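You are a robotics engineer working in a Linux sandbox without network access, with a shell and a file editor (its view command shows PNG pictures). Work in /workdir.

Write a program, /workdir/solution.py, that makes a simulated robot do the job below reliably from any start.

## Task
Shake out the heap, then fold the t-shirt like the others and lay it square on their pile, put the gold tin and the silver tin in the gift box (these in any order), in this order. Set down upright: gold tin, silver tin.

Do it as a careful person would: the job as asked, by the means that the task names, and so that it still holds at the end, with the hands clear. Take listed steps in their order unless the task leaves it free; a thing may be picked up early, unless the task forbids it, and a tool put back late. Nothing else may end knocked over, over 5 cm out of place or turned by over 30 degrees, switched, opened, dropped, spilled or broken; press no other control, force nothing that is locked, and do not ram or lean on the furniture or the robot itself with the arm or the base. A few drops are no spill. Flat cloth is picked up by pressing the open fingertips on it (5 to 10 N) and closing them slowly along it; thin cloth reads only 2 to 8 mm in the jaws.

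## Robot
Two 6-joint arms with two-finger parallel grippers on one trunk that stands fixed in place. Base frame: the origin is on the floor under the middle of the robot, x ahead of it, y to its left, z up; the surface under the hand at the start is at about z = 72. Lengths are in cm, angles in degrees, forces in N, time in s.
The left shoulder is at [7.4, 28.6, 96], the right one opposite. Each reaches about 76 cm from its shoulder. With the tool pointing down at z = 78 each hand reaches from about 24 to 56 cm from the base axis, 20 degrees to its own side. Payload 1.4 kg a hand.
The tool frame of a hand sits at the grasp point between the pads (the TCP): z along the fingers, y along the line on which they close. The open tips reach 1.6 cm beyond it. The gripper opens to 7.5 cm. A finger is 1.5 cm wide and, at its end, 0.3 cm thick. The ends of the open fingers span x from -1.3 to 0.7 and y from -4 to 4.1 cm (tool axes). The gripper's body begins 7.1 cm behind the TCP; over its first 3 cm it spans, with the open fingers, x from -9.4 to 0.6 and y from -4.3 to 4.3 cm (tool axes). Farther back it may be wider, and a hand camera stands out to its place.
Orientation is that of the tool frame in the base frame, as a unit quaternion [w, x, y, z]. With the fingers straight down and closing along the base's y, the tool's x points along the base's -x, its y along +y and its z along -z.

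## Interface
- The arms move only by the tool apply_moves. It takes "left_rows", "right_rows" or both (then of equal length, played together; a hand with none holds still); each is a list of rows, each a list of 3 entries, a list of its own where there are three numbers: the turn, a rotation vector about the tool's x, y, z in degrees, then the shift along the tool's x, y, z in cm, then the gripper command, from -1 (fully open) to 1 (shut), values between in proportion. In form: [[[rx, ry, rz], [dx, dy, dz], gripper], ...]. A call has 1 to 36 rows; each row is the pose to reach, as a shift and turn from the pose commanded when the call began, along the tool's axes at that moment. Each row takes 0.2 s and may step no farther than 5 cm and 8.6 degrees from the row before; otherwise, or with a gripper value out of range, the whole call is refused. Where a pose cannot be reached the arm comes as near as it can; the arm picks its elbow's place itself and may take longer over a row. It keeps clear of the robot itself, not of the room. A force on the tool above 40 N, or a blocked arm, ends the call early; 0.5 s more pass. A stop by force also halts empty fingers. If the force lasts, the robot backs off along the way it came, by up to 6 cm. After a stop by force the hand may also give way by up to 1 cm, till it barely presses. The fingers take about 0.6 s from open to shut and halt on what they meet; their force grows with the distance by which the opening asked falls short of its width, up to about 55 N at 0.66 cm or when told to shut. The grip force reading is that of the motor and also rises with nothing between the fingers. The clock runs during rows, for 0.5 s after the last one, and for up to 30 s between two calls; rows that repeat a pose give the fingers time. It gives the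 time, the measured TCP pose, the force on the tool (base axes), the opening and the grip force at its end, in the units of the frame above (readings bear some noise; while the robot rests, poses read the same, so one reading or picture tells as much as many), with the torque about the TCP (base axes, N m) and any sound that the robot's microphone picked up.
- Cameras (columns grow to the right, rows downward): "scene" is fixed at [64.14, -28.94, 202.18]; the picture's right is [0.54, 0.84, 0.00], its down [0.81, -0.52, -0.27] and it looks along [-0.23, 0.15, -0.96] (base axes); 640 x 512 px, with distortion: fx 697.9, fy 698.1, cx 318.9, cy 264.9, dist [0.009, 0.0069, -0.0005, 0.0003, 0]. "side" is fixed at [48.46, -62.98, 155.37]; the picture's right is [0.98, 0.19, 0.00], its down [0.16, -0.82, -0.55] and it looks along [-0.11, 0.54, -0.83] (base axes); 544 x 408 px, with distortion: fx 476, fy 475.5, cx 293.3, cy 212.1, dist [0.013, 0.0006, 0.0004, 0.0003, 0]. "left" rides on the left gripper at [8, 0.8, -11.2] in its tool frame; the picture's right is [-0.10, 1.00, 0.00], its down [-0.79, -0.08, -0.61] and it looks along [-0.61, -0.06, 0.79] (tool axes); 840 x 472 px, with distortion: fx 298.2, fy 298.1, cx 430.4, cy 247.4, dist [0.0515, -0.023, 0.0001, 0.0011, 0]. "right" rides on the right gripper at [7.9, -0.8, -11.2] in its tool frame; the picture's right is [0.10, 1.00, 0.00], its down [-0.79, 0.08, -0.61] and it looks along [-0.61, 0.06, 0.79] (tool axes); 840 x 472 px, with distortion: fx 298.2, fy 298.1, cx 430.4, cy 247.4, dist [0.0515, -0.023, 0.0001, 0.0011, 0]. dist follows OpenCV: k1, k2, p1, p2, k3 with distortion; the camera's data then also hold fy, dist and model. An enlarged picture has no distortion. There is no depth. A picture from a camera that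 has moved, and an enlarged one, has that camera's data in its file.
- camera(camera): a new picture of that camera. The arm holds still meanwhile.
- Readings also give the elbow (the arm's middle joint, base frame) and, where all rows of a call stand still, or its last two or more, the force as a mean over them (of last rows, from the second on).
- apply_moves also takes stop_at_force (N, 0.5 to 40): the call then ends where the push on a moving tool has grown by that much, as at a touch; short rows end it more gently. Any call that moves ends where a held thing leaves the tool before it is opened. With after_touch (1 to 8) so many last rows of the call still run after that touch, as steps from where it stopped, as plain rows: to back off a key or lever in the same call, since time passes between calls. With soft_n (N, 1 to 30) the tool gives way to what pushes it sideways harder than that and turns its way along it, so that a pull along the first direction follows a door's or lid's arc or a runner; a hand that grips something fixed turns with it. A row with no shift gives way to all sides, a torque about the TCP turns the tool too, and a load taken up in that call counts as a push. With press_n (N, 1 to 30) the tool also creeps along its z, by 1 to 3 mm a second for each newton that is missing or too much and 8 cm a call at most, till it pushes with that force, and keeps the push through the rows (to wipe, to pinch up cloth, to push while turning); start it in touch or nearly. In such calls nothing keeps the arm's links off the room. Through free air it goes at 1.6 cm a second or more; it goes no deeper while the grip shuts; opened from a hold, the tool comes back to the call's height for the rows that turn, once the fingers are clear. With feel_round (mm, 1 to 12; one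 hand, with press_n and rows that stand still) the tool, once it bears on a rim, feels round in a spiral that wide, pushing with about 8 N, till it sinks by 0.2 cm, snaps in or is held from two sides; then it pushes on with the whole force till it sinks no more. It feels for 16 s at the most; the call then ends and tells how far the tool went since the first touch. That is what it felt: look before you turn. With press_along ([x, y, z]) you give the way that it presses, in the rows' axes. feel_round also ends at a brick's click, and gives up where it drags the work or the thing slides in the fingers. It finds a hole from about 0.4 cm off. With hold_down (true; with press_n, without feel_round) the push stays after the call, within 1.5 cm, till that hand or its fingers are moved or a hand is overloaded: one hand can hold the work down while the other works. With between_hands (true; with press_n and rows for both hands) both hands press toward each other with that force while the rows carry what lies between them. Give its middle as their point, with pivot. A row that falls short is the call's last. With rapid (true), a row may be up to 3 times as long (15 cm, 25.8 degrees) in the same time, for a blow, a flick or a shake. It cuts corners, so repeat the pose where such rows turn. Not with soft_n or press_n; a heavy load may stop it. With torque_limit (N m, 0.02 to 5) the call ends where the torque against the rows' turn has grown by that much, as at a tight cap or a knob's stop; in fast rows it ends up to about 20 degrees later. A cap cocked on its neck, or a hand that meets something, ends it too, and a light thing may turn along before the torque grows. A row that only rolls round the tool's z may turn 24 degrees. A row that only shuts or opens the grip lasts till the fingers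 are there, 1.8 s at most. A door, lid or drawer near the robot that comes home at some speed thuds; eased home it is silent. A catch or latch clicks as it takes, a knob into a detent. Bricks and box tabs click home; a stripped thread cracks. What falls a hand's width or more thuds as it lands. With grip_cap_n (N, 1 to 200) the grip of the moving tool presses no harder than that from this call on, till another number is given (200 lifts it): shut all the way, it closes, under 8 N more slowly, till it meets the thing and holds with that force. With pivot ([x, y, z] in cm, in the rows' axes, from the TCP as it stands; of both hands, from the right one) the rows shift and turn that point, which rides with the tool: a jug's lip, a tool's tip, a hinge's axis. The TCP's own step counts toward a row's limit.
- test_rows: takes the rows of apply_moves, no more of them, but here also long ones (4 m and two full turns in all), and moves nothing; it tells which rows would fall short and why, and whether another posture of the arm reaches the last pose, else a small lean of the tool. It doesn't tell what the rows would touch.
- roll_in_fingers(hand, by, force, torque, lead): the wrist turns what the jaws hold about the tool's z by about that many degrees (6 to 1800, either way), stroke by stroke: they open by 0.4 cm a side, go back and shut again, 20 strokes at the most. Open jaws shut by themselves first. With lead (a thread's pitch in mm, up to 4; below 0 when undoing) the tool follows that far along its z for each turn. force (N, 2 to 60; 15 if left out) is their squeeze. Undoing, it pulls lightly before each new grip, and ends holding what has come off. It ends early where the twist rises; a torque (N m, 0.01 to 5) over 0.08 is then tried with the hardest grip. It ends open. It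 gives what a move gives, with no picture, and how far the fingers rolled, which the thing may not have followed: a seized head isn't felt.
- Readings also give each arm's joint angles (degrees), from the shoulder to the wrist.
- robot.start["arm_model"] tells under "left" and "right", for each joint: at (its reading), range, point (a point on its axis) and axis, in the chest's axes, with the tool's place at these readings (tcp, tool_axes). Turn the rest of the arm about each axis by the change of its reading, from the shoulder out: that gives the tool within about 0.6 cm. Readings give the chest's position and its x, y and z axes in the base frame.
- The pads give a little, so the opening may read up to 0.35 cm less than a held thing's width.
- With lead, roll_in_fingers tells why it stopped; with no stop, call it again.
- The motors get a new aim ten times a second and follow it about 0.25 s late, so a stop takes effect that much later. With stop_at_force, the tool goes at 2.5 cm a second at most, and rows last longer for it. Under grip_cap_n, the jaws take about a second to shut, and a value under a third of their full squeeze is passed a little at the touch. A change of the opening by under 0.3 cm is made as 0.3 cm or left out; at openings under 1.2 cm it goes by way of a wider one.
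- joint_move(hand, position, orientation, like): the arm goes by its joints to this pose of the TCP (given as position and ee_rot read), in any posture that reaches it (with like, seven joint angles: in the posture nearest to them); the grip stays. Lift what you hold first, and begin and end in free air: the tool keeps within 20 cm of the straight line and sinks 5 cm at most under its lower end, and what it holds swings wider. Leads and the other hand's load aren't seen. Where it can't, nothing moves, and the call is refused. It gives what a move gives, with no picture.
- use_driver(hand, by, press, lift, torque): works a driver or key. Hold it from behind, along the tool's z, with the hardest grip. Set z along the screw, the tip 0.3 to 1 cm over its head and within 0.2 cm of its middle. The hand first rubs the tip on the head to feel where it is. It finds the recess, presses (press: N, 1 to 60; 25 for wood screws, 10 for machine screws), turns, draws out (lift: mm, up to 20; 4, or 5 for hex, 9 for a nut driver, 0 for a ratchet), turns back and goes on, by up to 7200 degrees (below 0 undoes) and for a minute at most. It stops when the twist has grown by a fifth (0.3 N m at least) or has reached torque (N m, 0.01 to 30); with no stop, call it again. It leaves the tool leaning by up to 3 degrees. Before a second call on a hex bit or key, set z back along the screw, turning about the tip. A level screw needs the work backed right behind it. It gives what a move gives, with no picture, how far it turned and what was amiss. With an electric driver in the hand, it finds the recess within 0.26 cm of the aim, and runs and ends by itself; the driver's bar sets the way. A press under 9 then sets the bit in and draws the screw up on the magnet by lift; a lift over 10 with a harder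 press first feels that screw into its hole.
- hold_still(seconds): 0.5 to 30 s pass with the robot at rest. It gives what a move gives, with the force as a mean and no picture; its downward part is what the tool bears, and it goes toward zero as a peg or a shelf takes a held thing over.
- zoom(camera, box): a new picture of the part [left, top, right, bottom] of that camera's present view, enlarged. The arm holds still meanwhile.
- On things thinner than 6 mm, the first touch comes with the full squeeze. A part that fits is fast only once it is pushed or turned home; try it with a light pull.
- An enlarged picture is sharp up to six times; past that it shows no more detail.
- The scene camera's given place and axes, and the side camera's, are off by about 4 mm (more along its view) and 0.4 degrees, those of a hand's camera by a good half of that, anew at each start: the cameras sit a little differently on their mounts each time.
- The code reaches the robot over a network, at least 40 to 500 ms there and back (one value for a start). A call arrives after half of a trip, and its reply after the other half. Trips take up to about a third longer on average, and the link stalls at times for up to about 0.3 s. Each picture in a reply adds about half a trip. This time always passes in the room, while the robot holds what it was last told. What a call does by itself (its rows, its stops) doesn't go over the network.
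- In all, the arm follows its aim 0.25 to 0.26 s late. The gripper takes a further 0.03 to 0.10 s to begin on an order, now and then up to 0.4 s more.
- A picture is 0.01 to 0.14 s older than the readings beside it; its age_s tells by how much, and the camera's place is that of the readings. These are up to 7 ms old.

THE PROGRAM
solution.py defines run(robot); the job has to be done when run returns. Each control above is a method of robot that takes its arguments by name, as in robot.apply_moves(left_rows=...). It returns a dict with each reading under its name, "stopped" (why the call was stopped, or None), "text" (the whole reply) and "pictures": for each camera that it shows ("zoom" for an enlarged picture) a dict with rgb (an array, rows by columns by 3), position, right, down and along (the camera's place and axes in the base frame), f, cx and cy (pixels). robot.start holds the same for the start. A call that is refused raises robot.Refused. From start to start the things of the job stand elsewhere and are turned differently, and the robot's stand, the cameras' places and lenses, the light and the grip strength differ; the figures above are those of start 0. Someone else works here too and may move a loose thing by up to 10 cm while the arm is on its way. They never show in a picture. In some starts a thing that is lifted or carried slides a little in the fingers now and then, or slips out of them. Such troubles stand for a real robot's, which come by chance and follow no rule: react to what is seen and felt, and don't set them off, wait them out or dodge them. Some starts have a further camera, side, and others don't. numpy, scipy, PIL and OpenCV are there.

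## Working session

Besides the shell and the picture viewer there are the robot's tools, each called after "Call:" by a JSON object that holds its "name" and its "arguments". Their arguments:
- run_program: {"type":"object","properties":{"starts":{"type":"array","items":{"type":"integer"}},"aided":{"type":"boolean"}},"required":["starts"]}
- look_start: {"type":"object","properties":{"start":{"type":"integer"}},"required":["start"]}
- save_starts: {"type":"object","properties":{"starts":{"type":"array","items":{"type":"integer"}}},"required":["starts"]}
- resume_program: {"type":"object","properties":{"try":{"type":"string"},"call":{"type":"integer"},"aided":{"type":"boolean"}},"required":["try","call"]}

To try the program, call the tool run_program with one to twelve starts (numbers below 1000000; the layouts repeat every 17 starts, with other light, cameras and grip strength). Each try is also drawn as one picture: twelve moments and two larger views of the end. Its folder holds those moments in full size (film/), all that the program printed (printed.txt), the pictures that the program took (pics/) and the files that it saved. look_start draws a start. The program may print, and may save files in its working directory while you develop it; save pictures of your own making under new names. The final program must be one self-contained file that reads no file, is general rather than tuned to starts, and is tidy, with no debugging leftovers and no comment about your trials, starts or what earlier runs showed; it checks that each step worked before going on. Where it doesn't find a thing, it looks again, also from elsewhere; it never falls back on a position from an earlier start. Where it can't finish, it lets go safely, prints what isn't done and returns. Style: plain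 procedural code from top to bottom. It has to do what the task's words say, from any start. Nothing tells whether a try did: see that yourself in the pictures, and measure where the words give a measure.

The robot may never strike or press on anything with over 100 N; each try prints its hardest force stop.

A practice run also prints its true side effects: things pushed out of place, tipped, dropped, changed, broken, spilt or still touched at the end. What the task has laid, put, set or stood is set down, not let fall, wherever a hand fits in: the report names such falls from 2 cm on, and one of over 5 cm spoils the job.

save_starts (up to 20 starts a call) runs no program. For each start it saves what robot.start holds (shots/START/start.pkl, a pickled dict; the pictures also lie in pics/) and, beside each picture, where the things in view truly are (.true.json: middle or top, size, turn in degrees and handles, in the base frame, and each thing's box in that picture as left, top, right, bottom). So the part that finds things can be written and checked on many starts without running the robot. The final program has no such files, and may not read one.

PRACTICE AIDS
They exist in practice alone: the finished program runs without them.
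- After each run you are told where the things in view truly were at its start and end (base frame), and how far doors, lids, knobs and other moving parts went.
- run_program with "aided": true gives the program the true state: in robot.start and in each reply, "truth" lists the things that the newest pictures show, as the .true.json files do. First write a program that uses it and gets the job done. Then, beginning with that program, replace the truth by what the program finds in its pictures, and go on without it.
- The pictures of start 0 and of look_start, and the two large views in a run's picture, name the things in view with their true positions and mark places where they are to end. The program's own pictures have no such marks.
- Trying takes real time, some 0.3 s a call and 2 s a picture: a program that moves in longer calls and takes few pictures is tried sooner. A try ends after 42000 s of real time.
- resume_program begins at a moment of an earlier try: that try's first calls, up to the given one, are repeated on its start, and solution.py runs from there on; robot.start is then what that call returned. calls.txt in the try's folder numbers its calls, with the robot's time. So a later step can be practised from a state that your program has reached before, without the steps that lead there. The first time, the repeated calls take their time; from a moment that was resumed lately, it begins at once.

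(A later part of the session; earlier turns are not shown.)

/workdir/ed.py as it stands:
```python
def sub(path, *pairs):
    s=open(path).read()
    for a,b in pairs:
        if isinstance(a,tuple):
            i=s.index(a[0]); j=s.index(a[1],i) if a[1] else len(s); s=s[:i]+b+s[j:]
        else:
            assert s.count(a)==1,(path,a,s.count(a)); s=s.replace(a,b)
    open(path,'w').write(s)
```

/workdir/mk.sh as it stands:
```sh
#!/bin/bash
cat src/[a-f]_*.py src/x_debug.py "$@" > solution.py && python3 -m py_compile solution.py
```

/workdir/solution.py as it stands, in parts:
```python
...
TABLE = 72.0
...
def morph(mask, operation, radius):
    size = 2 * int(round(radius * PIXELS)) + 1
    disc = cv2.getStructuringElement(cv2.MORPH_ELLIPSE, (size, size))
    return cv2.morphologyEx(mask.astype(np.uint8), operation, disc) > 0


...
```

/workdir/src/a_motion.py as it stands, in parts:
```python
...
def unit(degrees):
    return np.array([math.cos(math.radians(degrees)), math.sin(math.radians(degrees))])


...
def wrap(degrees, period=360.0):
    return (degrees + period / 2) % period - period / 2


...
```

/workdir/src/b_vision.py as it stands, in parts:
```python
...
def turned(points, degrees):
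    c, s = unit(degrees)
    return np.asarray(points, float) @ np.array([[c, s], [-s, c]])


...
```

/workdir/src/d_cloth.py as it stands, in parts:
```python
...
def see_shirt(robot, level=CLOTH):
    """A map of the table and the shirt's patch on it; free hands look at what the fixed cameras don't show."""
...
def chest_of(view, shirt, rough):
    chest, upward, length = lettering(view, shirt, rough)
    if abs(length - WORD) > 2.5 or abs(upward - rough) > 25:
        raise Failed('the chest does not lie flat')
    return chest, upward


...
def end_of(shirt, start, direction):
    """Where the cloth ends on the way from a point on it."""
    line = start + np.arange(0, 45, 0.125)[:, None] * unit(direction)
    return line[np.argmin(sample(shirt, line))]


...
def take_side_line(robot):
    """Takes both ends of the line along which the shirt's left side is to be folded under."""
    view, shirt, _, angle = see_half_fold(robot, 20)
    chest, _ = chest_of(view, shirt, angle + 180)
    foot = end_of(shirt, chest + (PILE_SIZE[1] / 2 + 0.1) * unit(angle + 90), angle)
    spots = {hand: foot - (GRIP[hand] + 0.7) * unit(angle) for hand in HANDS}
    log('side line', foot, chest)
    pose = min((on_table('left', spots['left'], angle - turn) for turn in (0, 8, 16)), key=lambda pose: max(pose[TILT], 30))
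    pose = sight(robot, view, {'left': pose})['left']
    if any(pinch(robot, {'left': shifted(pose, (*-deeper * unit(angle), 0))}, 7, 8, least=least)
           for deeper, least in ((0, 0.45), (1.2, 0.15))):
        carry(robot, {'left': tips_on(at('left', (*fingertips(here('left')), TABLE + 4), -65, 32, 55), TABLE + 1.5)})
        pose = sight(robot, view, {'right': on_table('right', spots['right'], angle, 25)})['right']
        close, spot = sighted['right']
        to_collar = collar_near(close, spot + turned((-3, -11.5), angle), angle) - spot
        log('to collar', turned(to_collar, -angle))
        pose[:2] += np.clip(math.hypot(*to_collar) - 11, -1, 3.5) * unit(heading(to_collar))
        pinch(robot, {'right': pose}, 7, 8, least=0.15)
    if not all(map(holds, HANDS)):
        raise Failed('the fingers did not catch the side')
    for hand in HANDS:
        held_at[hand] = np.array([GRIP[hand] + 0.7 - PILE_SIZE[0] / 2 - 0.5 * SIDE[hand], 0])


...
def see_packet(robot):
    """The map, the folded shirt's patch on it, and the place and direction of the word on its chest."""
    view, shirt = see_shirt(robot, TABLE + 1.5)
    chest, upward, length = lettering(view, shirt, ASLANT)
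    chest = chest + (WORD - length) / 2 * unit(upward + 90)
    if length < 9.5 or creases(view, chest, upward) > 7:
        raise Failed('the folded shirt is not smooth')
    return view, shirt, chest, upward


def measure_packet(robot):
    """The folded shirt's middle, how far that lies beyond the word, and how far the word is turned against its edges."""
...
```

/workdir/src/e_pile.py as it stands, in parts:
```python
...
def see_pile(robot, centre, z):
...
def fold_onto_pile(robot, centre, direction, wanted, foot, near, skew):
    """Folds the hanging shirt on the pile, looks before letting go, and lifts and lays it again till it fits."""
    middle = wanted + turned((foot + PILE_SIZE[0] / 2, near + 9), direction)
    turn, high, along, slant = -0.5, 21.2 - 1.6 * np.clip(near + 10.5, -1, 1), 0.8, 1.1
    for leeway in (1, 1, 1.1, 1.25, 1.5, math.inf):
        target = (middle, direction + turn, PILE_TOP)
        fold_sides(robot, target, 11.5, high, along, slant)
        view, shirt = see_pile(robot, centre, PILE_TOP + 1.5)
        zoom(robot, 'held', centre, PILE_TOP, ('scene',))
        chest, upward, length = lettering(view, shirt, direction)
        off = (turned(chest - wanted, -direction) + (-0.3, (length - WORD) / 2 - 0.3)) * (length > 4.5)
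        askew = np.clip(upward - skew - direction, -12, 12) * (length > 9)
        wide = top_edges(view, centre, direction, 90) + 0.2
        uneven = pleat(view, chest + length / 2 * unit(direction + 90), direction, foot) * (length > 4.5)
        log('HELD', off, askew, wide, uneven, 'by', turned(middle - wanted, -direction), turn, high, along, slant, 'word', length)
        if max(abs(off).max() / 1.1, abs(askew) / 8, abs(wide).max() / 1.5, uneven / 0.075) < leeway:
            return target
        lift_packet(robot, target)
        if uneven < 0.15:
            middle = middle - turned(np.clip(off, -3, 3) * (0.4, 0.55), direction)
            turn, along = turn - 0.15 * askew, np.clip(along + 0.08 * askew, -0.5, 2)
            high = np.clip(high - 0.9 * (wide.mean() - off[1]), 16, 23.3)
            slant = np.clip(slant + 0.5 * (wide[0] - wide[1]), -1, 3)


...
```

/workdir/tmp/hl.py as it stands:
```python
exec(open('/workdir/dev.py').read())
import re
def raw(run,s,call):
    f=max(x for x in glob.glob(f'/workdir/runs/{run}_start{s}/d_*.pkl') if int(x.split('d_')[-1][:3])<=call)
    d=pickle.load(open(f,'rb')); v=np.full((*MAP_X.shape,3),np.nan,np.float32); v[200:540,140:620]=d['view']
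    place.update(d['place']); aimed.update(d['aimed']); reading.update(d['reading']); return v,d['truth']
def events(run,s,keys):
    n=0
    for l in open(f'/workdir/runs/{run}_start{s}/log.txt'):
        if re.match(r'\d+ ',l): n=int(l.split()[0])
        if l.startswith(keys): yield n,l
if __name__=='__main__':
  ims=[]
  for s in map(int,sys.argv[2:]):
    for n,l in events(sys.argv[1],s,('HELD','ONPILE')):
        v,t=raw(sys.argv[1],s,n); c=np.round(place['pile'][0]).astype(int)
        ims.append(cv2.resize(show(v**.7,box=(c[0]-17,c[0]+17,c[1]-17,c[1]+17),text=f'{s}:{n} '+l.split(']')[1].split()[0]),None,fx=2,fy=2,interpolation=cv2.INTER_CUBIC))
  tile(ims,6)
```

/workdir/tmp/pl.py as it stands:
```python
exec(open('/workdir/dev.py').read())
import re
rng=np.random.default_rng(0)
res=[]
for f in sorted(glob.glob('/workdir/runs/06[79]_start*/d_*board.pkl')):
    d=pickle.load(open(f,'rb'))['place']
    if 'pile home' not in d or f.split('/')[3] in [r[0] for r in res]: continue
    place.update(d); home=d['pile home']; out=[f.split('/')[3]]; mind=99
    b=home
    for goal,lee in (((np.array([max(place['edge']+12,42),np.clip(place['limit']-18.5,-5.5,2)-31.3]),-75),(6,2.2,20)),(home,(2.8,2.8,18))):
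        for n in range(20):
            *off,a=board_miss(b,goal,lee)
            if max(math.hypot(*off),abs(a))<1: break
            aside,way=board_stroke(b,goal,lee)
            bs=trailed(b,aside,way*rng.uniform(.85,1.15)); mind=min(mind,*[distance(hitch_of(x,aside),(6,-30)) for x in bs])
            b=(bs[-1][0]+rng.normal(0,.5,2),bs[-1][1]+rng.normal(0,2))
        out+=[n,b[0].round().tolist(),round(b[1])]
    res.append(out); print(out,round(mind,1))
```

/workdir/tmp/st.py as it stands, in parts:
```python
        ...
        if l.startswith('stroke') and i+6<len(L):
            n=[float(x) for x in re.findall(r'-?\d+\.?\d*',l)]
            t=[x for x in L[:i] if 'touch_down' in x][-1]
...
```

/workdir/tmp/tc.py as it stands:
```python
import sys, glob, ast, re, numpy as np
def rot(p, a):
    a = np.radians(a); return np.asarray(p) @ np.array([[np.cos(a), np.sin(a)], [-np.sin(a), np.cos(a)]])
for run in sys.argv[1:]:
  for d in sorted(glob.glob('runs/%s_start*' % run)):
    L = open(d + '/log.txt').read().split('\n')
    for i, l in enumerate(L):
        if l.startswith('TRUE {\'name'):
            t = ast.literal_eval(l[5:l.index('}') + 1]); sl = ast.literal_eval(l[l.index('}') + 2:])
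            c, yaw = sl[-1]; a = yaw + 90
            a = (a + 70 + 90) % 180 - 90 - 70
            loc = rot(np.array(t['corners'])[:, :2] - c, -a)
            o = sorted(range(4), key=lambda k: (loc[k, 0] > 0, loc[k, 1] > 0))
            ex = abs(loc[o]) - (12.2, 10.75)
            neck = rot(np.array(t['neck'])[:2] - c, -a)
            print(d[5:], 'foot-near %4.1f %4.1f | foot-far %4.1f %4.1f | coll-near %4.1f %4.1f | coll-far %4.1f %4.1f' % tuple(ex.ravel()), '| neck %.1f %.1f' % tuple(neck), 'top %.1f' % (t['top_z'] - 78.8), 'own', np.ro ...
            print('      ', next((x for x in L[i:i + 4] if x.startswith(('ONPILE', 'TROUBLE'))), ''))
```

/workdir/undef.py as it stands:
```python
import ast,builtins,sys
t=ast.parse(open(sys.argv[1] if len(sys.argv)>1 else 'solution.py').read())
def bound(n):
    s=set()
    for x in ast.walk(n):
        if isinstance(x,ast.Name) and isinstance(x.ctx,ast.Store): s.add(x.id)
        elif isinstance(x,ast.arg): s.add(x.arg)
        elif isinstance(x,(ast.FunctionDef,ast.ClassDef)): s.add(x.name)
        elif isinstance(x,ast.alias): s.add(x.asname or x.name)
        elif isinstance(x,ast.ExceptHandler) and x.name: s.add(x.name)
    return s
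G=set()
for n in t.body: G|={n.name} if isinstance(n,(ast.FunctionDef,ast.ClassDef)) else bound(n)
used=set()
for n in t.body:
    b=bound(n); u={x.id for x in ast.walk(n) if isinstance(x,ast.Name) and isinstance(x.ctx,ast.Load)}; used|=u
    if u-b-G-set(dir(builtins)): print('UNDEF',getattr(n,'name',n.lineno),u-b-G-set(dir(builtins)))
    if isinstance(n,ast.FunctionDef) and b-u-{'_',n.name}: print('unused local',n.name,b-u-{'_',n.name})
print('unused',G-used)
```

View /workdir/tmp/m.png

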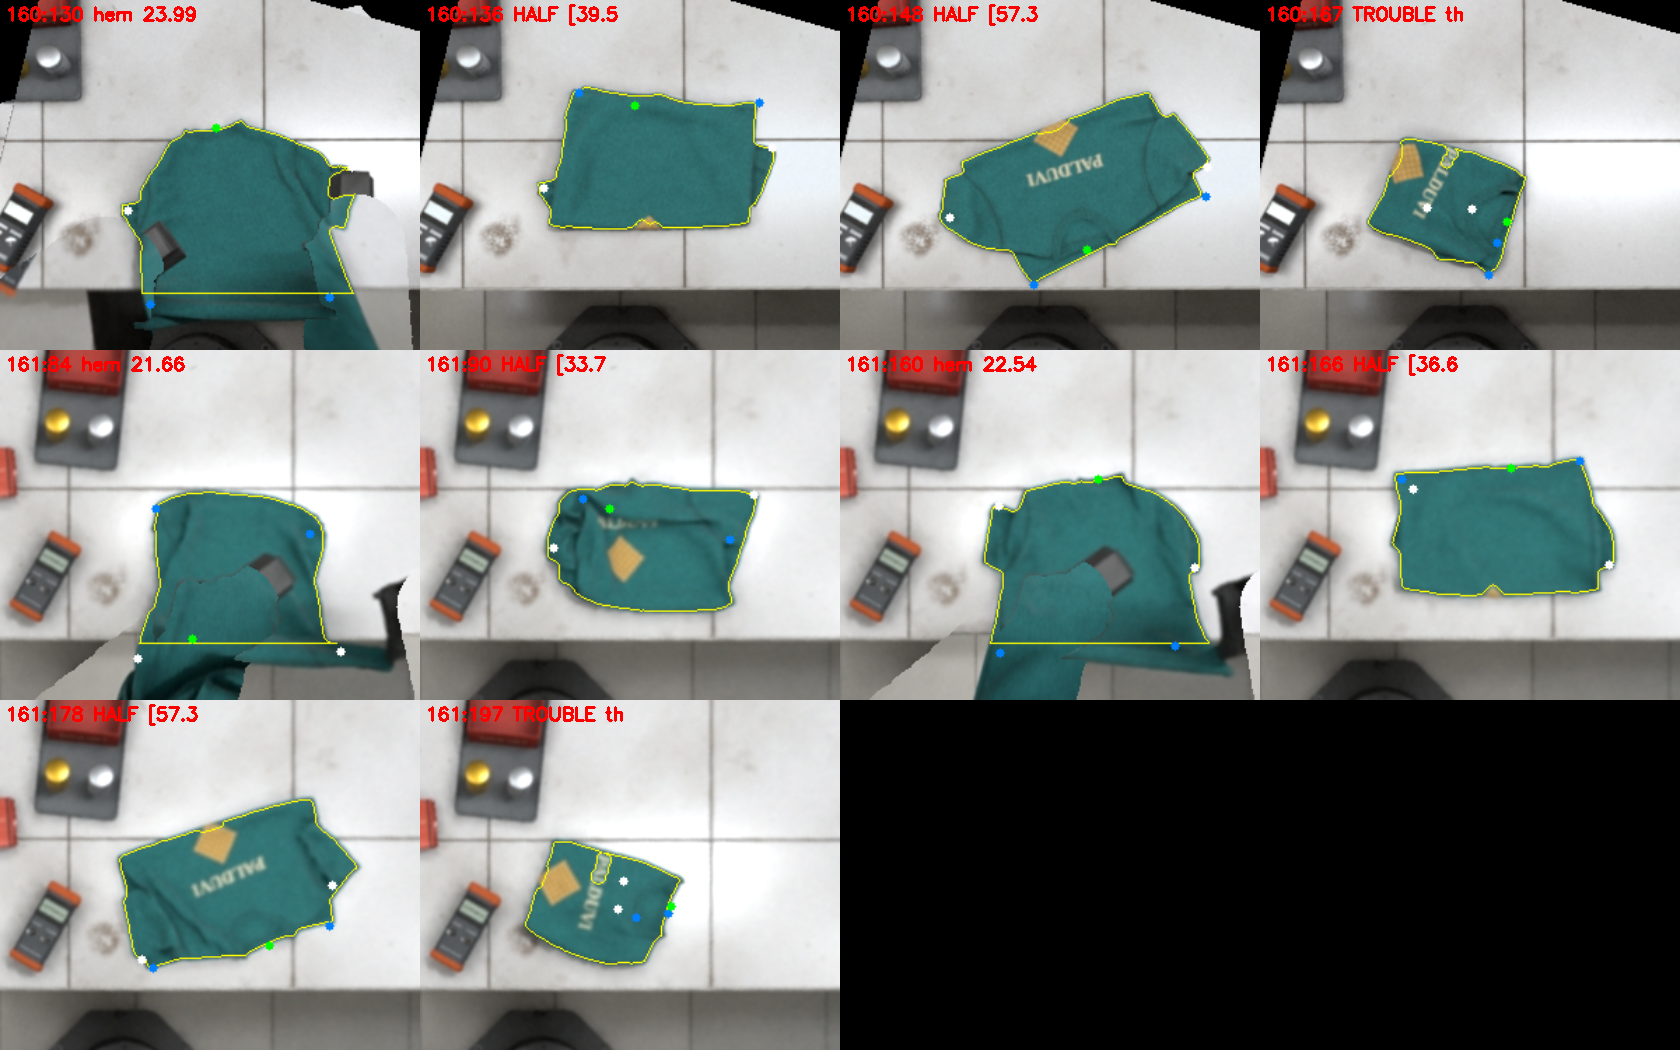

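```bash
cd /workdir && python3 - <<'EOF'
from ed import sub
sub('/workdir/src/d_cloth.py',
("""    view, shirt = see_shirt(robot, TABLE + 1.5)
    chest, upward""","""    view, shirt = see_shirt(robot, TABLE + 1.5)
    shirt = morph(shirt, cv2.MORPH_CLOSE, 2)
    chest, upward"""))
sub('/workdir/src/e_pile.py',
("turn, high, along, slant = -0.5, 21.2 - 1.6 * np.clip(near + 10.5, -1, 1), 0.8, 1.1","turn, high, along, slant = 0.5, 21.2 - 1.6 * np.clip(near + 10.5, -1, 1), 0.25, 1.1"))
EOF
./mk.sh; sed -i 's/d_\*board.pkl/d_*laid.pkl/' tmp/pl.py; python3 tmp/pl.py; cat dev.py | head -12; cp solution.py /tmp/new.py; cat old/src_069/*.py > solution.py; echo OLD; python3 tmp/pl.py; ./mk.sh
cat > tmp/pk.py <<'EOF'
__name__='x'; exec(open('/workdir/tmp/hl.py').read())
def log(*a):
    if a[0]=='PACKET': print('   new',*[np.round(x,1) if not isinstance(x,str) else x for x in a])
for run in ('067','069'):
  for d in sorted(glob.glob(f'/workdir/runs/{run}_start*')):
    s=int(d.split('start')[-1])
    for n,l in events(run,s,('PACKET','TROUBLE the folded shirt is not smooth')):
        v,t=raw(run,s,n); print(run,s,l.strip()); overview=lambda *a:v; holds=lambda h:True
        try: measure_packet(None)
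        except Failed as e: print('   FAILED',e)
EOF
python3 tmp/pk.py
```

```text
['067_start136', 5, [42.0, -36.0], -73, 5, [48.0, -81.0], 7] 28.0
['067_start138', 3, [45.0, -32.0], -66, 3, [46.0, -58.0], -21] 27.8
['067_start145', 4, [43.0, -31.0], -72, 4, [41.0, -71.0], -13] 28.0
['067_start147', 5, [48.0, -36.0], -69, 5, [57.0, -72.0], 13] 30.0
['067_start148', 5, [42.0, -32.0], -78, 5, [38.0, -78.0], -20] 28.0
['067_start149', 4, [42.0, -38.0], -75, 4, [47.0, -76.0], -17] 27.9
['067_start151', 5, [44.0, -33.0], -67, 4, [47.0, -74.0], -7] 27.9
['069_start154', 5, [43.0, -33.0], -69, 5, [46.0, -73.0], -1] 27.8
['069_start156', 4, [42.0, -33.0], -72, 5, [42.0, -70.0], -11] 27.9
['069_start157', 5, [42.0, -36.0], -76, 5, [47.0, -78.0], 12] 27.8
['069_start158', 5, [45.0, -30.0], -56, 5, [51.0, -67.0], 25] 27.8
['069_start159', 5, [46.0, -36.0], -59, 4, [51.0, -68.0], 11] 27.9
['069_start167', 4, [43.0, -36.0], -70, 4, [44.0, -72.0], -11] 27.8
import os,json,glob,sys,pickle
import numpy as np, cv2
from PIL import Image
for _f in sorted(glob.glob('/workdir/src/[a-e]_*.py')): exec(open(_f).read())
def log(*a): LOGS.append(a)
LOGS=[]
def dump(*a,**k): pass
def load(f):
    p=json.load(open(f[:-4]+'.json')); p['rgb']=np.array(Image.open(f).convert('RGB')); p['colour']=balanced(p['rgb']); return p
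def truth(n,cam='*'):
    t=sum([(lambda j: j if isinstance(j,list) else j['things'])(json.load(open(f))) for f in glob.glob(f'/workdir/shots/{n}/pics/000_{cam}.true.json')],[])
    return {x['name']:x for x in t if 'centre' in x}
OLD
['067_start136', 5, [42.0, -36.0], -73, 5, [48.0, -81.0], 7] 28.0
['067_start138', 3, [45.0, -32.0], -66, 3, [46.0, -58.0], -21] 27.8
['067_start145', 4, [43.0, -31.0], -72, 4, [41.0, -71.0], -13] 28.0
['067_start147', 5, [48.0, -36.0], -69, 5, [57.0, -72.0], 13] 30.0
['067_start148', 5, [42.0, -32.0], -78, 5, [38.0, -78.0], -20] 28.0
['067_start149', 4, [42.0, -38.0], -75, 4, [47.0, -76.0], -17] 27.9
['067_start151', 5, [44.0, -33.0], -67, 4, [47.0, -74.0], -7] 27.9
['069_start154', 5, [43.0, -33.0], -69, 5, [46.0, -73.0], -1] 27.8
['069_start156', 4, [42.0, -33.0], -72, 5, [42.0, -70.0], -11] 27.9
['069_start157', 5, [42.0, -36.0], -76, 5, [47.0, -78.0], 12] 27.8
['069_start158', 5, [45.0, -30.0], -56, 5, [51.0, -67.0], 25] 27.8
['069_start159', 5, [46.0, -36.0], -59, 4, [51.0, -68.0], 11] 27.9
['069_start167', 4, [43.0, -36.0], -70, 4, [44.0, -72.0], -11] 27.8
067 136 PACKET [46.0, -5.1] -110.02 print -111.07 along -9.8 14.4 near -10.59 far 9.7 fill 92.87 crease 0.0
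   new PACKET [46.  -5.1] -110.0 print -111.1 along -9.8 14.4 near -10.6 far 9.7 fill 93.0 crease 0.0
067 138 PACKET [43.1, 1.4] -107.92 print -105.45 along -9.94 14.91 near -10.72 far 10.02 fill 88.46 crease 0.0
   new PACKET [43.1  1.4] -108.1 print -105.4 along -9.9 14.9 near -10.7 far 10.0 fill 88.5 crease 0.0
067 143 PACKET [46.5, -1.5] -120.03 print -118.96 along -7.88 19.37 near -11.68 far 8.57 fill 82.76 crease 0.0
   new PACKET [46.5 -1.5] -120.1 print -119.0 along -7.9 19.4 near -11.7 far 8.6 fill 83.3 crease 0.0
   FAILED the folded shirt is not square
067 143 PACKET [51.0, 0.6] -107.17 print -109.99 along -7.52 19.01 near -14.9 far 6.52 fill 82.76 crease 1.0
   new PACKET [51.   0.6] -107.2 print -110.0 along -7.5 19.0 near -14.9 far 6.5 fill 83.0 crease 1.0
   FAILED the folded shirt is not square
067 145 PACKET [43.4, -0.4] -111.46 print -112.46 along -11.0 13.36 near -9.91 far 9.54 fill 86.17 crease 0.0
   new PACKET [43.4 -0.4] -111.3 print -112.5 along -11.0 13.3 near -9.9 far 9.5 fill 86.4 crease 0.0
067 147 PACKET [51.2, -4.1] -105.84 print -107.09 along -10.83 14.26 near -12.1 far 7.18 fill 88.13 crease 0.0
   new PACKET [51.2 -4.1] -106.2 print -107.4 along -10.8 14.2 near -12.2 far 7.2 fill 89.4 crease 0.0
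067 148 PACKET [44.5, 1.4] -106.96 print -104.49 along -10.62 15.01 near -11.55 far 9.8 fill 83.63 crease 1.44
   new PACKET [44.5  1.4] -107.0 print -104.5 along -10.6 15.0 near -11.5 far 9.8 fill 83.8 crease 1.4
067 149 PACKET [47.2, -3.9] -105.92 print -106.89 along -8.58 16.38 near -11.98 far 8.35 fill 91.37 crease 0.12
   new PACKET [47.2 -3.9] -105.9 print -106.9 along -8.6 16.4 near -12.0 far 8.3 fill 91.4 crease 0.1
067 151 PACKET [46.6, -2.0] -111.8 print -113.56 along -10.58 13.46 near -11.42 far 8.12 fill 89.78 crease 0.0
   new PACKET [46.6 -2. ] -111.8 print -113.6 along -10.6 13.5 near -11.4 far 8.1 fill 89.9 crease 0.0
069 154 PACKET [46.2, 3.3] -103.96 print -100.07 along -9.51 16.2 near -12.66 far 10.7 fill 84.25 crease 0.0
   new PACKET [46.2  3.3] -103.9 print -100.1 along -9.5 16.2 near -12.7 far 10.7 fill 84.3 crease 0.0
069 156 PACKET [45.9, 0.8] -106.23 print -107.34 along -10.34 15.16 near -11.1 far 9.18 fill 91.88 crease 0.0
   new PACKET [45.9  0.8] -106.2 print -107.3 along -10.3 15.2 near -11.1 far 9.2 fill 92.0 crease 0.0
069 157 PACKET [46.6, -3.3] -107.14 print -104.28 along -9.42 15.75 near -11.58 far 9.49 fill 86.24 crease 0.0
   new PACKET [46.6 -3.3] -107.3 print -104.3 along -9.4 15.7 near -11.5 far 9.5 fill 86.4 crease 0.0
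069 158 PACKET [43.8, 0.7] -114.23 print -115.89 along -10.02 14.28 near -11.04 far 8.14 fill 92.32 crease 0.12
   new PACKET [43.8  0.7] -114.0 print -115.9 along -10.1 14.3 near -11.0 far 8.2 fill 92.2 crease 0.1
069 159 PACKET [45.3, -3.8] -106.54 print -107.89 along -9.43 15.35 near -11.2 far 9.9 fill 92.31 crease 0.0
   new PACKET [45.3 -3.8] -106.6 print -107.9 along -9.4 15.4 near -11.2 far 9.9 fill 92.4 crease 0.0
069 160 TROUBLE the folded shirt is not smooth
   new PACKET [47.3 -4.1] -114.6 print -118.2 along -8.8 16.2 near -12.3 far 8.0 fill 85.7 crease 0.0
069 161 TROUBLE the folded shirt is not smooth
   new PACKET [45.5 -3.8] -108.0 print -105.6 along -10.1 13.8 near -11.8 far 7.8 fill 90.4 crease 0.0
069 167 PACKET [45.6, -1.7] -106.54 print -104.57 along -9.86 15.21 near -10.58 far 8.48 fill 85.68 crease 0.0
   new PACKET [45.6 -1.7] -106.5 print -104.6 along -9.9 15.2 near -10.6 far 8.5 fill 85.7 crease 0.0
```

```bash
cd /workdir && cat > tmp/nk.py <<'EOF'
__name__='x'; exec(open('/workdir/tmp/hl.py').read())
import ast
for run in ('059','067','069'):
  for d in sorted(glob.glob(f'/workdir/runs/{run}_start*')):
    s=int(d.split('start')[-1]); L=open(d+'/log.txt').read().split('\n')
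    ev=list(events(run,s,('PACKET','ONPILE','TRUE','to collar','pile [','side line')))
    for k,(n,l) in enumerate(ev):
        if l.startswith('PACKET'):
            v,t=raw(run,s,n); overview=lambda *a:v; holds=lambda h:True
            try: _,sh,chest,up=see_packet(None); _,_,skew=measure_packet(None)
            except Failed: continue
            a=up-skew; nk=turned(np.array(t['neck'][:2])-chest,-a); nk2=turned(np.array(t['neck'][:2])-chest,-up)
            e=[(end_of(sh,chest+x*unit(a),a-90)-chest)@unit(a+90) for x in (-6,0,8,11)]
            print(run,s,[x[1].strip() for x in ev[:k] if x[1].startswith('to collar')][-1:],'TABLE neck',nk.round(1),'vs print %.1f'%nk2[1],'edges',np.round(e,1),'neck-edge %.1f'%(nk[1]-e[3]))
        if l.startswith('ONPILE') and run!='059':
            v,t=raw(run,s,n); overview=lambda *a:v
            p=[float(x) for x in re.findall(r'-?\d+\.?\d*',[x[1] for x in ev[:k] if x[1].startswith('pile [')][-1])]
            c,dr=np.array(p[:2]),p[2]; _,sh=see_pile(None,c,0); chest,up=chest_of(v,sh,dr)
            tr=ev[k-1][1]; sl=ast.literal_eval(tr[tr.rindex('} ')+2:])
            print('        PILE neck',turned(np.array(t['neck'][:2])-c,-dr).round(1),'chest',turned(chest-c,-dr).round(1),'turn %.1f'%(up-dr),'pred %.1f'%turned(chest+14.5*unit(up)-c,-dr)[1],'slabs',[(turned(np.array(x[0])-c,-dr).round(1).tolist(),round(wrap(x[1]+90-dr))) for x in sl],'mid',turned(np.array(t['centre'][:2])-c,-dr).round(1))
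EOF
python3 tmp/nk.py
```

```text
059 54 ['to collar [-3.9, -8.4]'] TABLE neck [14.3  0.5] vs print -0.3 edges [ -9.9  -9.6  -9.9 -10.1] neck-edge 10.6
059 87 ['to collar [-3.1, -11.0]'] TABLE neck [13.5 -1.4] vs print -1.4 edges [-10.5 -10.6 -10.6 -10.4] neck-edge 9.0
059 90 ['to collar [-3.5, -11.3]'] TABLE neck [12.2  0.4] vs print 1.0 edges [-11.3 -10.8 -10.   -9.6] neck-edge 10.0
059 92 ['to collar [-3.2, -9.7]'] TABLE neck [14.2 -1.2] vs print 0.0 edges [-12.1 -11.5 -10.7 -10.9] neck-edge 9.7
059 93 ['to collar [-3.7, -11.2]'] TABLE neck [13.3 -0.7] vs print -0.4 edges [-10.  -10.2  -9.6  -9.6] neck-edge 8.9
067 136 ['to collar [-2.5, -11.7]'] TABLE neck [13.7 -0.7] vs print -0.5 edges [-10.6 -10.6 -10.4 -10.4] neck-edge 9.7
        PILE neck [ 9.7 -1.7] chest [-2.4 -0.4] turn -0.5 pred -0.5 slabs [([-0.0, -0.4], 0), ([0.6, 0.6], 1), ([0.1, 0.5], -2)] mid [-2.2 -0.1]
067 138 ['to collar [-4.1, -10.9]'] TABLE neck [13.1 -0.6] vs print -1.2 edges [-10.1 -10.5 -10.4  -9.9] neck-edge 9.3
        PILE neck [10.7 -0.4] chest [-2.9 -0.2] turn 3.0 pred 0.5 slabs [([-0.3, 0.3], 1), ([0.4, 1.0], 2), ([-0.0, 0.6], -1)] mid [-1.9  0.7]
067 145 ['to collar [-3.7, -10.5]'] TABLE neck [12.5  1.8] vs print 2.1 edges [-9.9 -9.7 -9.  -9. ] neck-edge 10.8
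        PILE neck [10.9  0.1] chest [-2.  -1.1] turn -1.2 pred -1.4 slabs [([-0.3, 0.2], 1), ([0.5, 1.0], 2), ([0.1, 0.6], -1)] mid [-2.8  0.5]
067 147 ['to collar [-3.8, -10.7]'] TABLE neck [13.4 -1.4] vs print -1.1 edges [-12.1 -11.1 -11.1 -11.3] neck-edge 9.9
        PILE neck [11.3 -0.5] chest [-1.4  0. ] turn 2.6 pred 0.7 slabs [([0.0, -0.9], 0), ([0.5, -0.4], 1), ([-0.0, -1.1], -1)] mid [-1.3 -1. ]
067 148 ['to collar [-3.7, -9.7]'] TABLE neck [14.   1.1] vs print 0.5 edges [-11.4 -11.6 -11.  -11.2] neck-edge 12.3
        PILE neck [11.6  1.7] chest [-2.3  0.8] turn 7.0 pred 2.6 slabs [([0.6, 0.4], -1), ([1.4, 1.4], 0), ([0.9, 0.9], -3)] mid [-2.4  1. ]
067 149 ['to collar [-2.4, -8.8]'] TABLE neck [13.3 -1.1] vs print -0.9 edges [-11.2 -11.6 -11.4 -11.6] neck-edge 10.5
        PILE neck [8.2 0.3] chest [-4.6 -0.6] turn 5.2 pred 0.7 slabs [([-0.8, 0.1], 0), ([-0.3, 0.6], 1), ([-0.8, 0.2], -2)] mid [-3.6 -0.4]
067 151 ['to collar [-4.4, -10.8]'] TABLE neck [13.8 -1.4] vs print -1.0 edges [-11.4 -10.7 -10.2  -9.9] neck-edge 8.5
        PILE neck [11.9 -2. ] chest [-1.6  0.4] turn 1.5 pred 0.8 slabs [([0.7, -1.6], 1), ([1.4, -1.0], 2), ([0.9, -1.4], -1)] mid [-0.6 -1.3]
069 154 ['to collar [-3.8, -10.3]'] TABLE neck [16.6 -1.9] vs print -3.0 edges [-11.3 -12.3 -12.4 -11.9] neck-edge 10.0
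        PILE neck [13.1 -3. ] chest [-2.   0.8] turn -3.6 pred -0.1 slabs [([0.8, -0.3], -1), ([1.4, 0.4], 0), ([0.9, -0.1], -2)] mid [ 0.7 -0.4]
069 156 ['to collar [-5.4, -10.7]'] TABLE neck [14.5 -0.1] vs print 0.2 edges [-10.7 -11.  -10.8 -10.1] neck-edge 10.1
        PILE neck [12.6 -0.6] chest [-1.9 -0.2] turn -2.1 pred -0.7 slabs [([-0.2, 0.1], 0), ([0.6, 1.0], 1), ([0.1, 0.4], -1)] mid [-0.5 -0.4]
069 157 ['to collar [-4.6, -10.1]'] TABLE neck [13.7  1.3] vs print 0.6 edges [-11.6 -11.4 -11.5 -11.5] neck-edge 12.8
        PILE neck [11.4  1.2] chest [-2.2  0.5] turn -1.7 pred 0.1 slabs [([-0.1, 0.3], 1), ([0.5, 1.0], 2), ([0.2, 0.6], -1)] mid [0. 0.]
069 158 ['to collar [-3.1, -11.0]'] TABLE neck [13.9 -0.7] vs print -0.2 edges [-10.9 -11.1 -10.4 -10.1] neck-edge 9.5
        PILE neck [11.1 -4.1] chest [-1.8 -1.3] turn -6.7 pred -3.0 slabs [([0.4, -0.7], 0), ([0.9, -0.2], 1), ([0.3, -0.9], -2)] mid [-0.7 -1.2]
069 159 ['to collar [-3.7, -12.1]'] TABLE neck [13.5 -1.8] vs print -1.5 edges [-10.9 -11.2 -10.6 -10.5] neck-edge 8.7
        PILE neck [11.2 -2.2] chest [-1.7 -0.7] turn -4.4 pred -1.8 slabs [([-1.1, 0.8], 1), ([-0.5, 1.3], 3), ([-0.4, 0.5], 2)] mid [-1.1  0.2]
069 167 ['to collar [-1.9, -8.4]'] TABLE neck [13.4  0.3] vs print -0.2 edges [-10.8 -10.2  -9.6  -9.4] neck-edge 9.7
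        PILE neck [12.6 -1.2] chest [-1.2 -0.1] turn -1.5 pred -0.5 slabs [([-0.0, -0.5], 1), ([0.6, 0.3], 2), ([0.2, -0.2], -1)] mid [ 0.4 -0.3]
```

```bash
cd /workdir && grep -E '^(HELD|take packet|ONPILE)' runs/067_start*/log.txt | cut -c15-170; python3 tmp/tc.py 067 | grep -v ONPILE | cut -c1-130
```

```text
136/log.txt:take packet -9.5 {'left': -10.75, 'right': -10.5}
136/log.txt:HELD [1.6, -0.2] 6.73 [-1.0, -0.2] by [2.7, -1.6] 0 21.5 word 10.4
136/log.txt:HELD [0.0, 0.3] -2.05 [2.2, -0.2] by [2.1, -1.5] -2.02 21.94 word 11.15
136/log.txt:HELD [0.3, 0.0] -2.03 [-2.8, 0.0] by [2.1, -1.7] -1.4 21.23 word 11.1
136/log.txt:HELD [0.4, -0.1] -4.16 [-1.5, -0.2] by [1.9, -1.7] -0.79 22.64 word 11.13
136/log.txt:ONPILE [-0.0, -0.5] 0.56 out 1.67 [0.5, -0.2, 1.8, -0.2] crease 0.0
138/log.txt:take packet -9.88 {'left': -10.25, 'right': -10.38}
138/log.txt:HELD [-0.8, 0.2] -0.22 [1.5, 0.5] by [2.3, -1.3] 0 21.0 word 12.55
138/log.txt:HELD [-0.4, -0.3] 1.87 [1.0, -0.2] by [2.6, -1.4] 0.07 20.21 word 12.46
138/log.txt:ONPILE [-0.4, -0.3] 0.58 out 0.72 [-0.5, -0.2, 0.8, -0.5] crease 0.0
145/log.txt:take packet -11.0 {'left': -10.0, 'right': -9.12}
145/log.txt:HELD [-0.4, 0.2] 9.62 [-0.2, -0.2] by [1.2, -0.6] 0 19.8 word 12.13
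145/log.txt:HELD [-0.9, -0.0] -1.47 [0.5, -0.2] by [1.4, -0.7] -2.89 20.29 word 9.74
145/log.txt:ONPILE [-0.8, -0.7] -0.18 out 1.27 [-0.8, -0.5, -0.2, -2.5] crease 0.0
147/log.txt:take packet -10.88 {'left': -12.13, 'right': -11.13}
147/log.txt:HELD [0.1, 0.5] 0.23 [1.5, 1.0] by [1.3, -2.6] 0 22.9 word 10.73
147/log.txt:HELD [-0.2, 0.1] 4.96 [1.8, 1.2] by [1.3, -2.9] -0.07 22.17 word 10.53
147/log.txt:HELD [0.3, -0.6] 4.83 [0.2, 0.2] by [1.4, -3.0] -1.56 20.78 word 10.05
147/log.txt:ONPILE [0.3, -0.6] 3.87 out 0.24 [0.2, 0.0, -1.0, 0.0] crease 0.0
148/log.txt:take packet -10.19 {'left': -11.37, 'right': -11.12}
148/log.txt:HELD [-0.4, 1.7] -0.34 [0.8, 0.8] by [2.0, -2.2] 0 22.5 word 13.03
148/log.txt:HELD [-0.5, 0.5] 4.57 [0.0, -0.5] by [2.2, -3.2] 0.1 23.0 word 12.7
148/log.txt:ONPILE [-0.1, 0.4] 4.49 out 0.68 [0.0, -1.5, -0.2, -0.8] crease 1.38
149/log.txt:take packet -8.06 {'left': -11.37, 'right': -11.38}
149/log.txt:HELD [-0.4, -1.8] 4.29 [-1.5, -0.5] by [4.1, -2.4] 0 22.7 word 11.98
149/log.txt:HELD [-0.6, -1.0] 5.81 [-0.5, -0.5] by [4.3, -1.4] -1.29 21.88 word 12.3
149/log.txt:ONPILE [-0.7, -1.1] 6.14 out 1.3 [0.8, 0.0, -0.8, -0.8] crease 0.0
151/log.txt:take packet -10.62 {'left': -11.5, 'right': -10.25}
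151/log.txt:HELD [0.1, 0.8] 8.17 [1.8, 1.2] by [1.6, -1.9] 0 21.9 word 11.07
151/log.txt:HELD [0.0, 0.1] 3.3 [1.0, 0.0] by [1.5, -2.3] -2.45 21.21 word 10.93
151/log.txt:ONPILE [-0.2, 0.1] 3.25 out 0.72 [-0.2, -0.8, 0.8, -0.2] crease 0.0
067_start136 foot-near -0.4  0.1 | foot-far -1.2  0.3 | coll-near -3.7  0.8 | coll-far -2.7 -4.5 | neck 9.6 -2.0 top 4.2 own [[5, 
067_start138 foot-near  0.6 -1.2 | foot-far  1.4 -0.1 | coll-near -2.2 -0.8 | coll-far -4.1 -0.8 | neck 10.7 -0.8 top 2.9 own [[9,
067_start145 foot-near -0.1 -0.7 | foot-far  1.8 -0.4 | coll-near -2.8 -0.4 | coll-far -0.6 -5.7 | neck 10.8 -0.3 top 3.5 own [[4,
067_start147 foot-near -1.3 -1.2 | foot-far -1.7 -0.2 | coll-near -1.7 -0.6 | coll-far -2.2  0.2 | neck 11.3 0.7 top 4.9 own [[8, 
067_start148 foot-near -1.1  1.4 | foot-far  2.7 -2.6 | coll-near -1.8 -1.0 | coll-far -3.5 -1.5 | neck 10.7 1.3 top 4.5 own [[4, 
067_start149 foot-near -2.3  0.5 | foot-far  2.0 -0.4 | coll-near -1.6  0.1 | coll-far -3.4 -4.5 | neck 9.0 0.4 top 4.4 own [[6, 0
067_start151 foot-near -0.5 -0.7 | foot-far  0.8  0.0 | coll-near -1.7 -1.3 | coll-far -1.1 -2.8 | neck 11.0 -0.4 top 3.5 own [[7,
```

```bash
cd /workdir && python3 - <<'EOF'
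from ed import sub
sub('/workdir/src/e_pile.py',
("-1, 1), 0.25, 1.1","-1, 1), 0.25, 0.9"),
("abs(askew) / 8,","abs(askew) / 6.5,"))
sub('/workdir/src/d_cloth.py',
("math.hypot(*to_collar) - 11, -1, 3.5)","math.hypot(*to_collar) - 11.4, -1, 3.5)"))
EOF
sed -i 's/^LIMIT = .*/LIMIT = [10500]/' src/x_debug.py && ./mk.sh && python3 undef.py && mkdir -p old/src_070 && cp src/[a-fx]_*.py old/src_070/ && grep -n "0.25, 0.9\|6.5,\|11.4\|42.5\|MORPH_CLOSE, 2" solution.py | cut -c1-150
```

```text
unused {'resume'}
1240:    return abreast((46.5, place['middle']), 123, width)
1353:    carry(robot, hem(4 - farther, 76.5, 2), step=2)
1382:    brink, fold = max(edge - 8, 16), np.array([max(56.5, edge + 24.5), y + 2.5])
1419:        pose[:2] += np.clip(math.hypot(*to_collar) - 11.4, -1, 3.5) * unit(heading(to_collar))
1478:    shirt = morph(shirt, cv2.MORPH_CLOSE, 2)
1549:                excess += [max(place['edge'] + 2, 26) - hitch[0], abs(distance(hitch, (6, -30)) - 42.5) - 14.5, abs(aside) - 7]
1661:        if not any(pinch(robot, sight(robot, view, {hand: pose}, TABLE + 1.5), 6.5, 7, inward) for pose in poses):
1708:    turn, high, along, slant = 0.5, 21.2 - 1.6 * np.clip(near + 10.5, -1, 1), 0.25, 0.9
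1720:        if max(abs(off).max() / 1.1, abs(askew) / 6.5, abs(wide).max() / 1.5, uneven / 0.075) < leeway:
```

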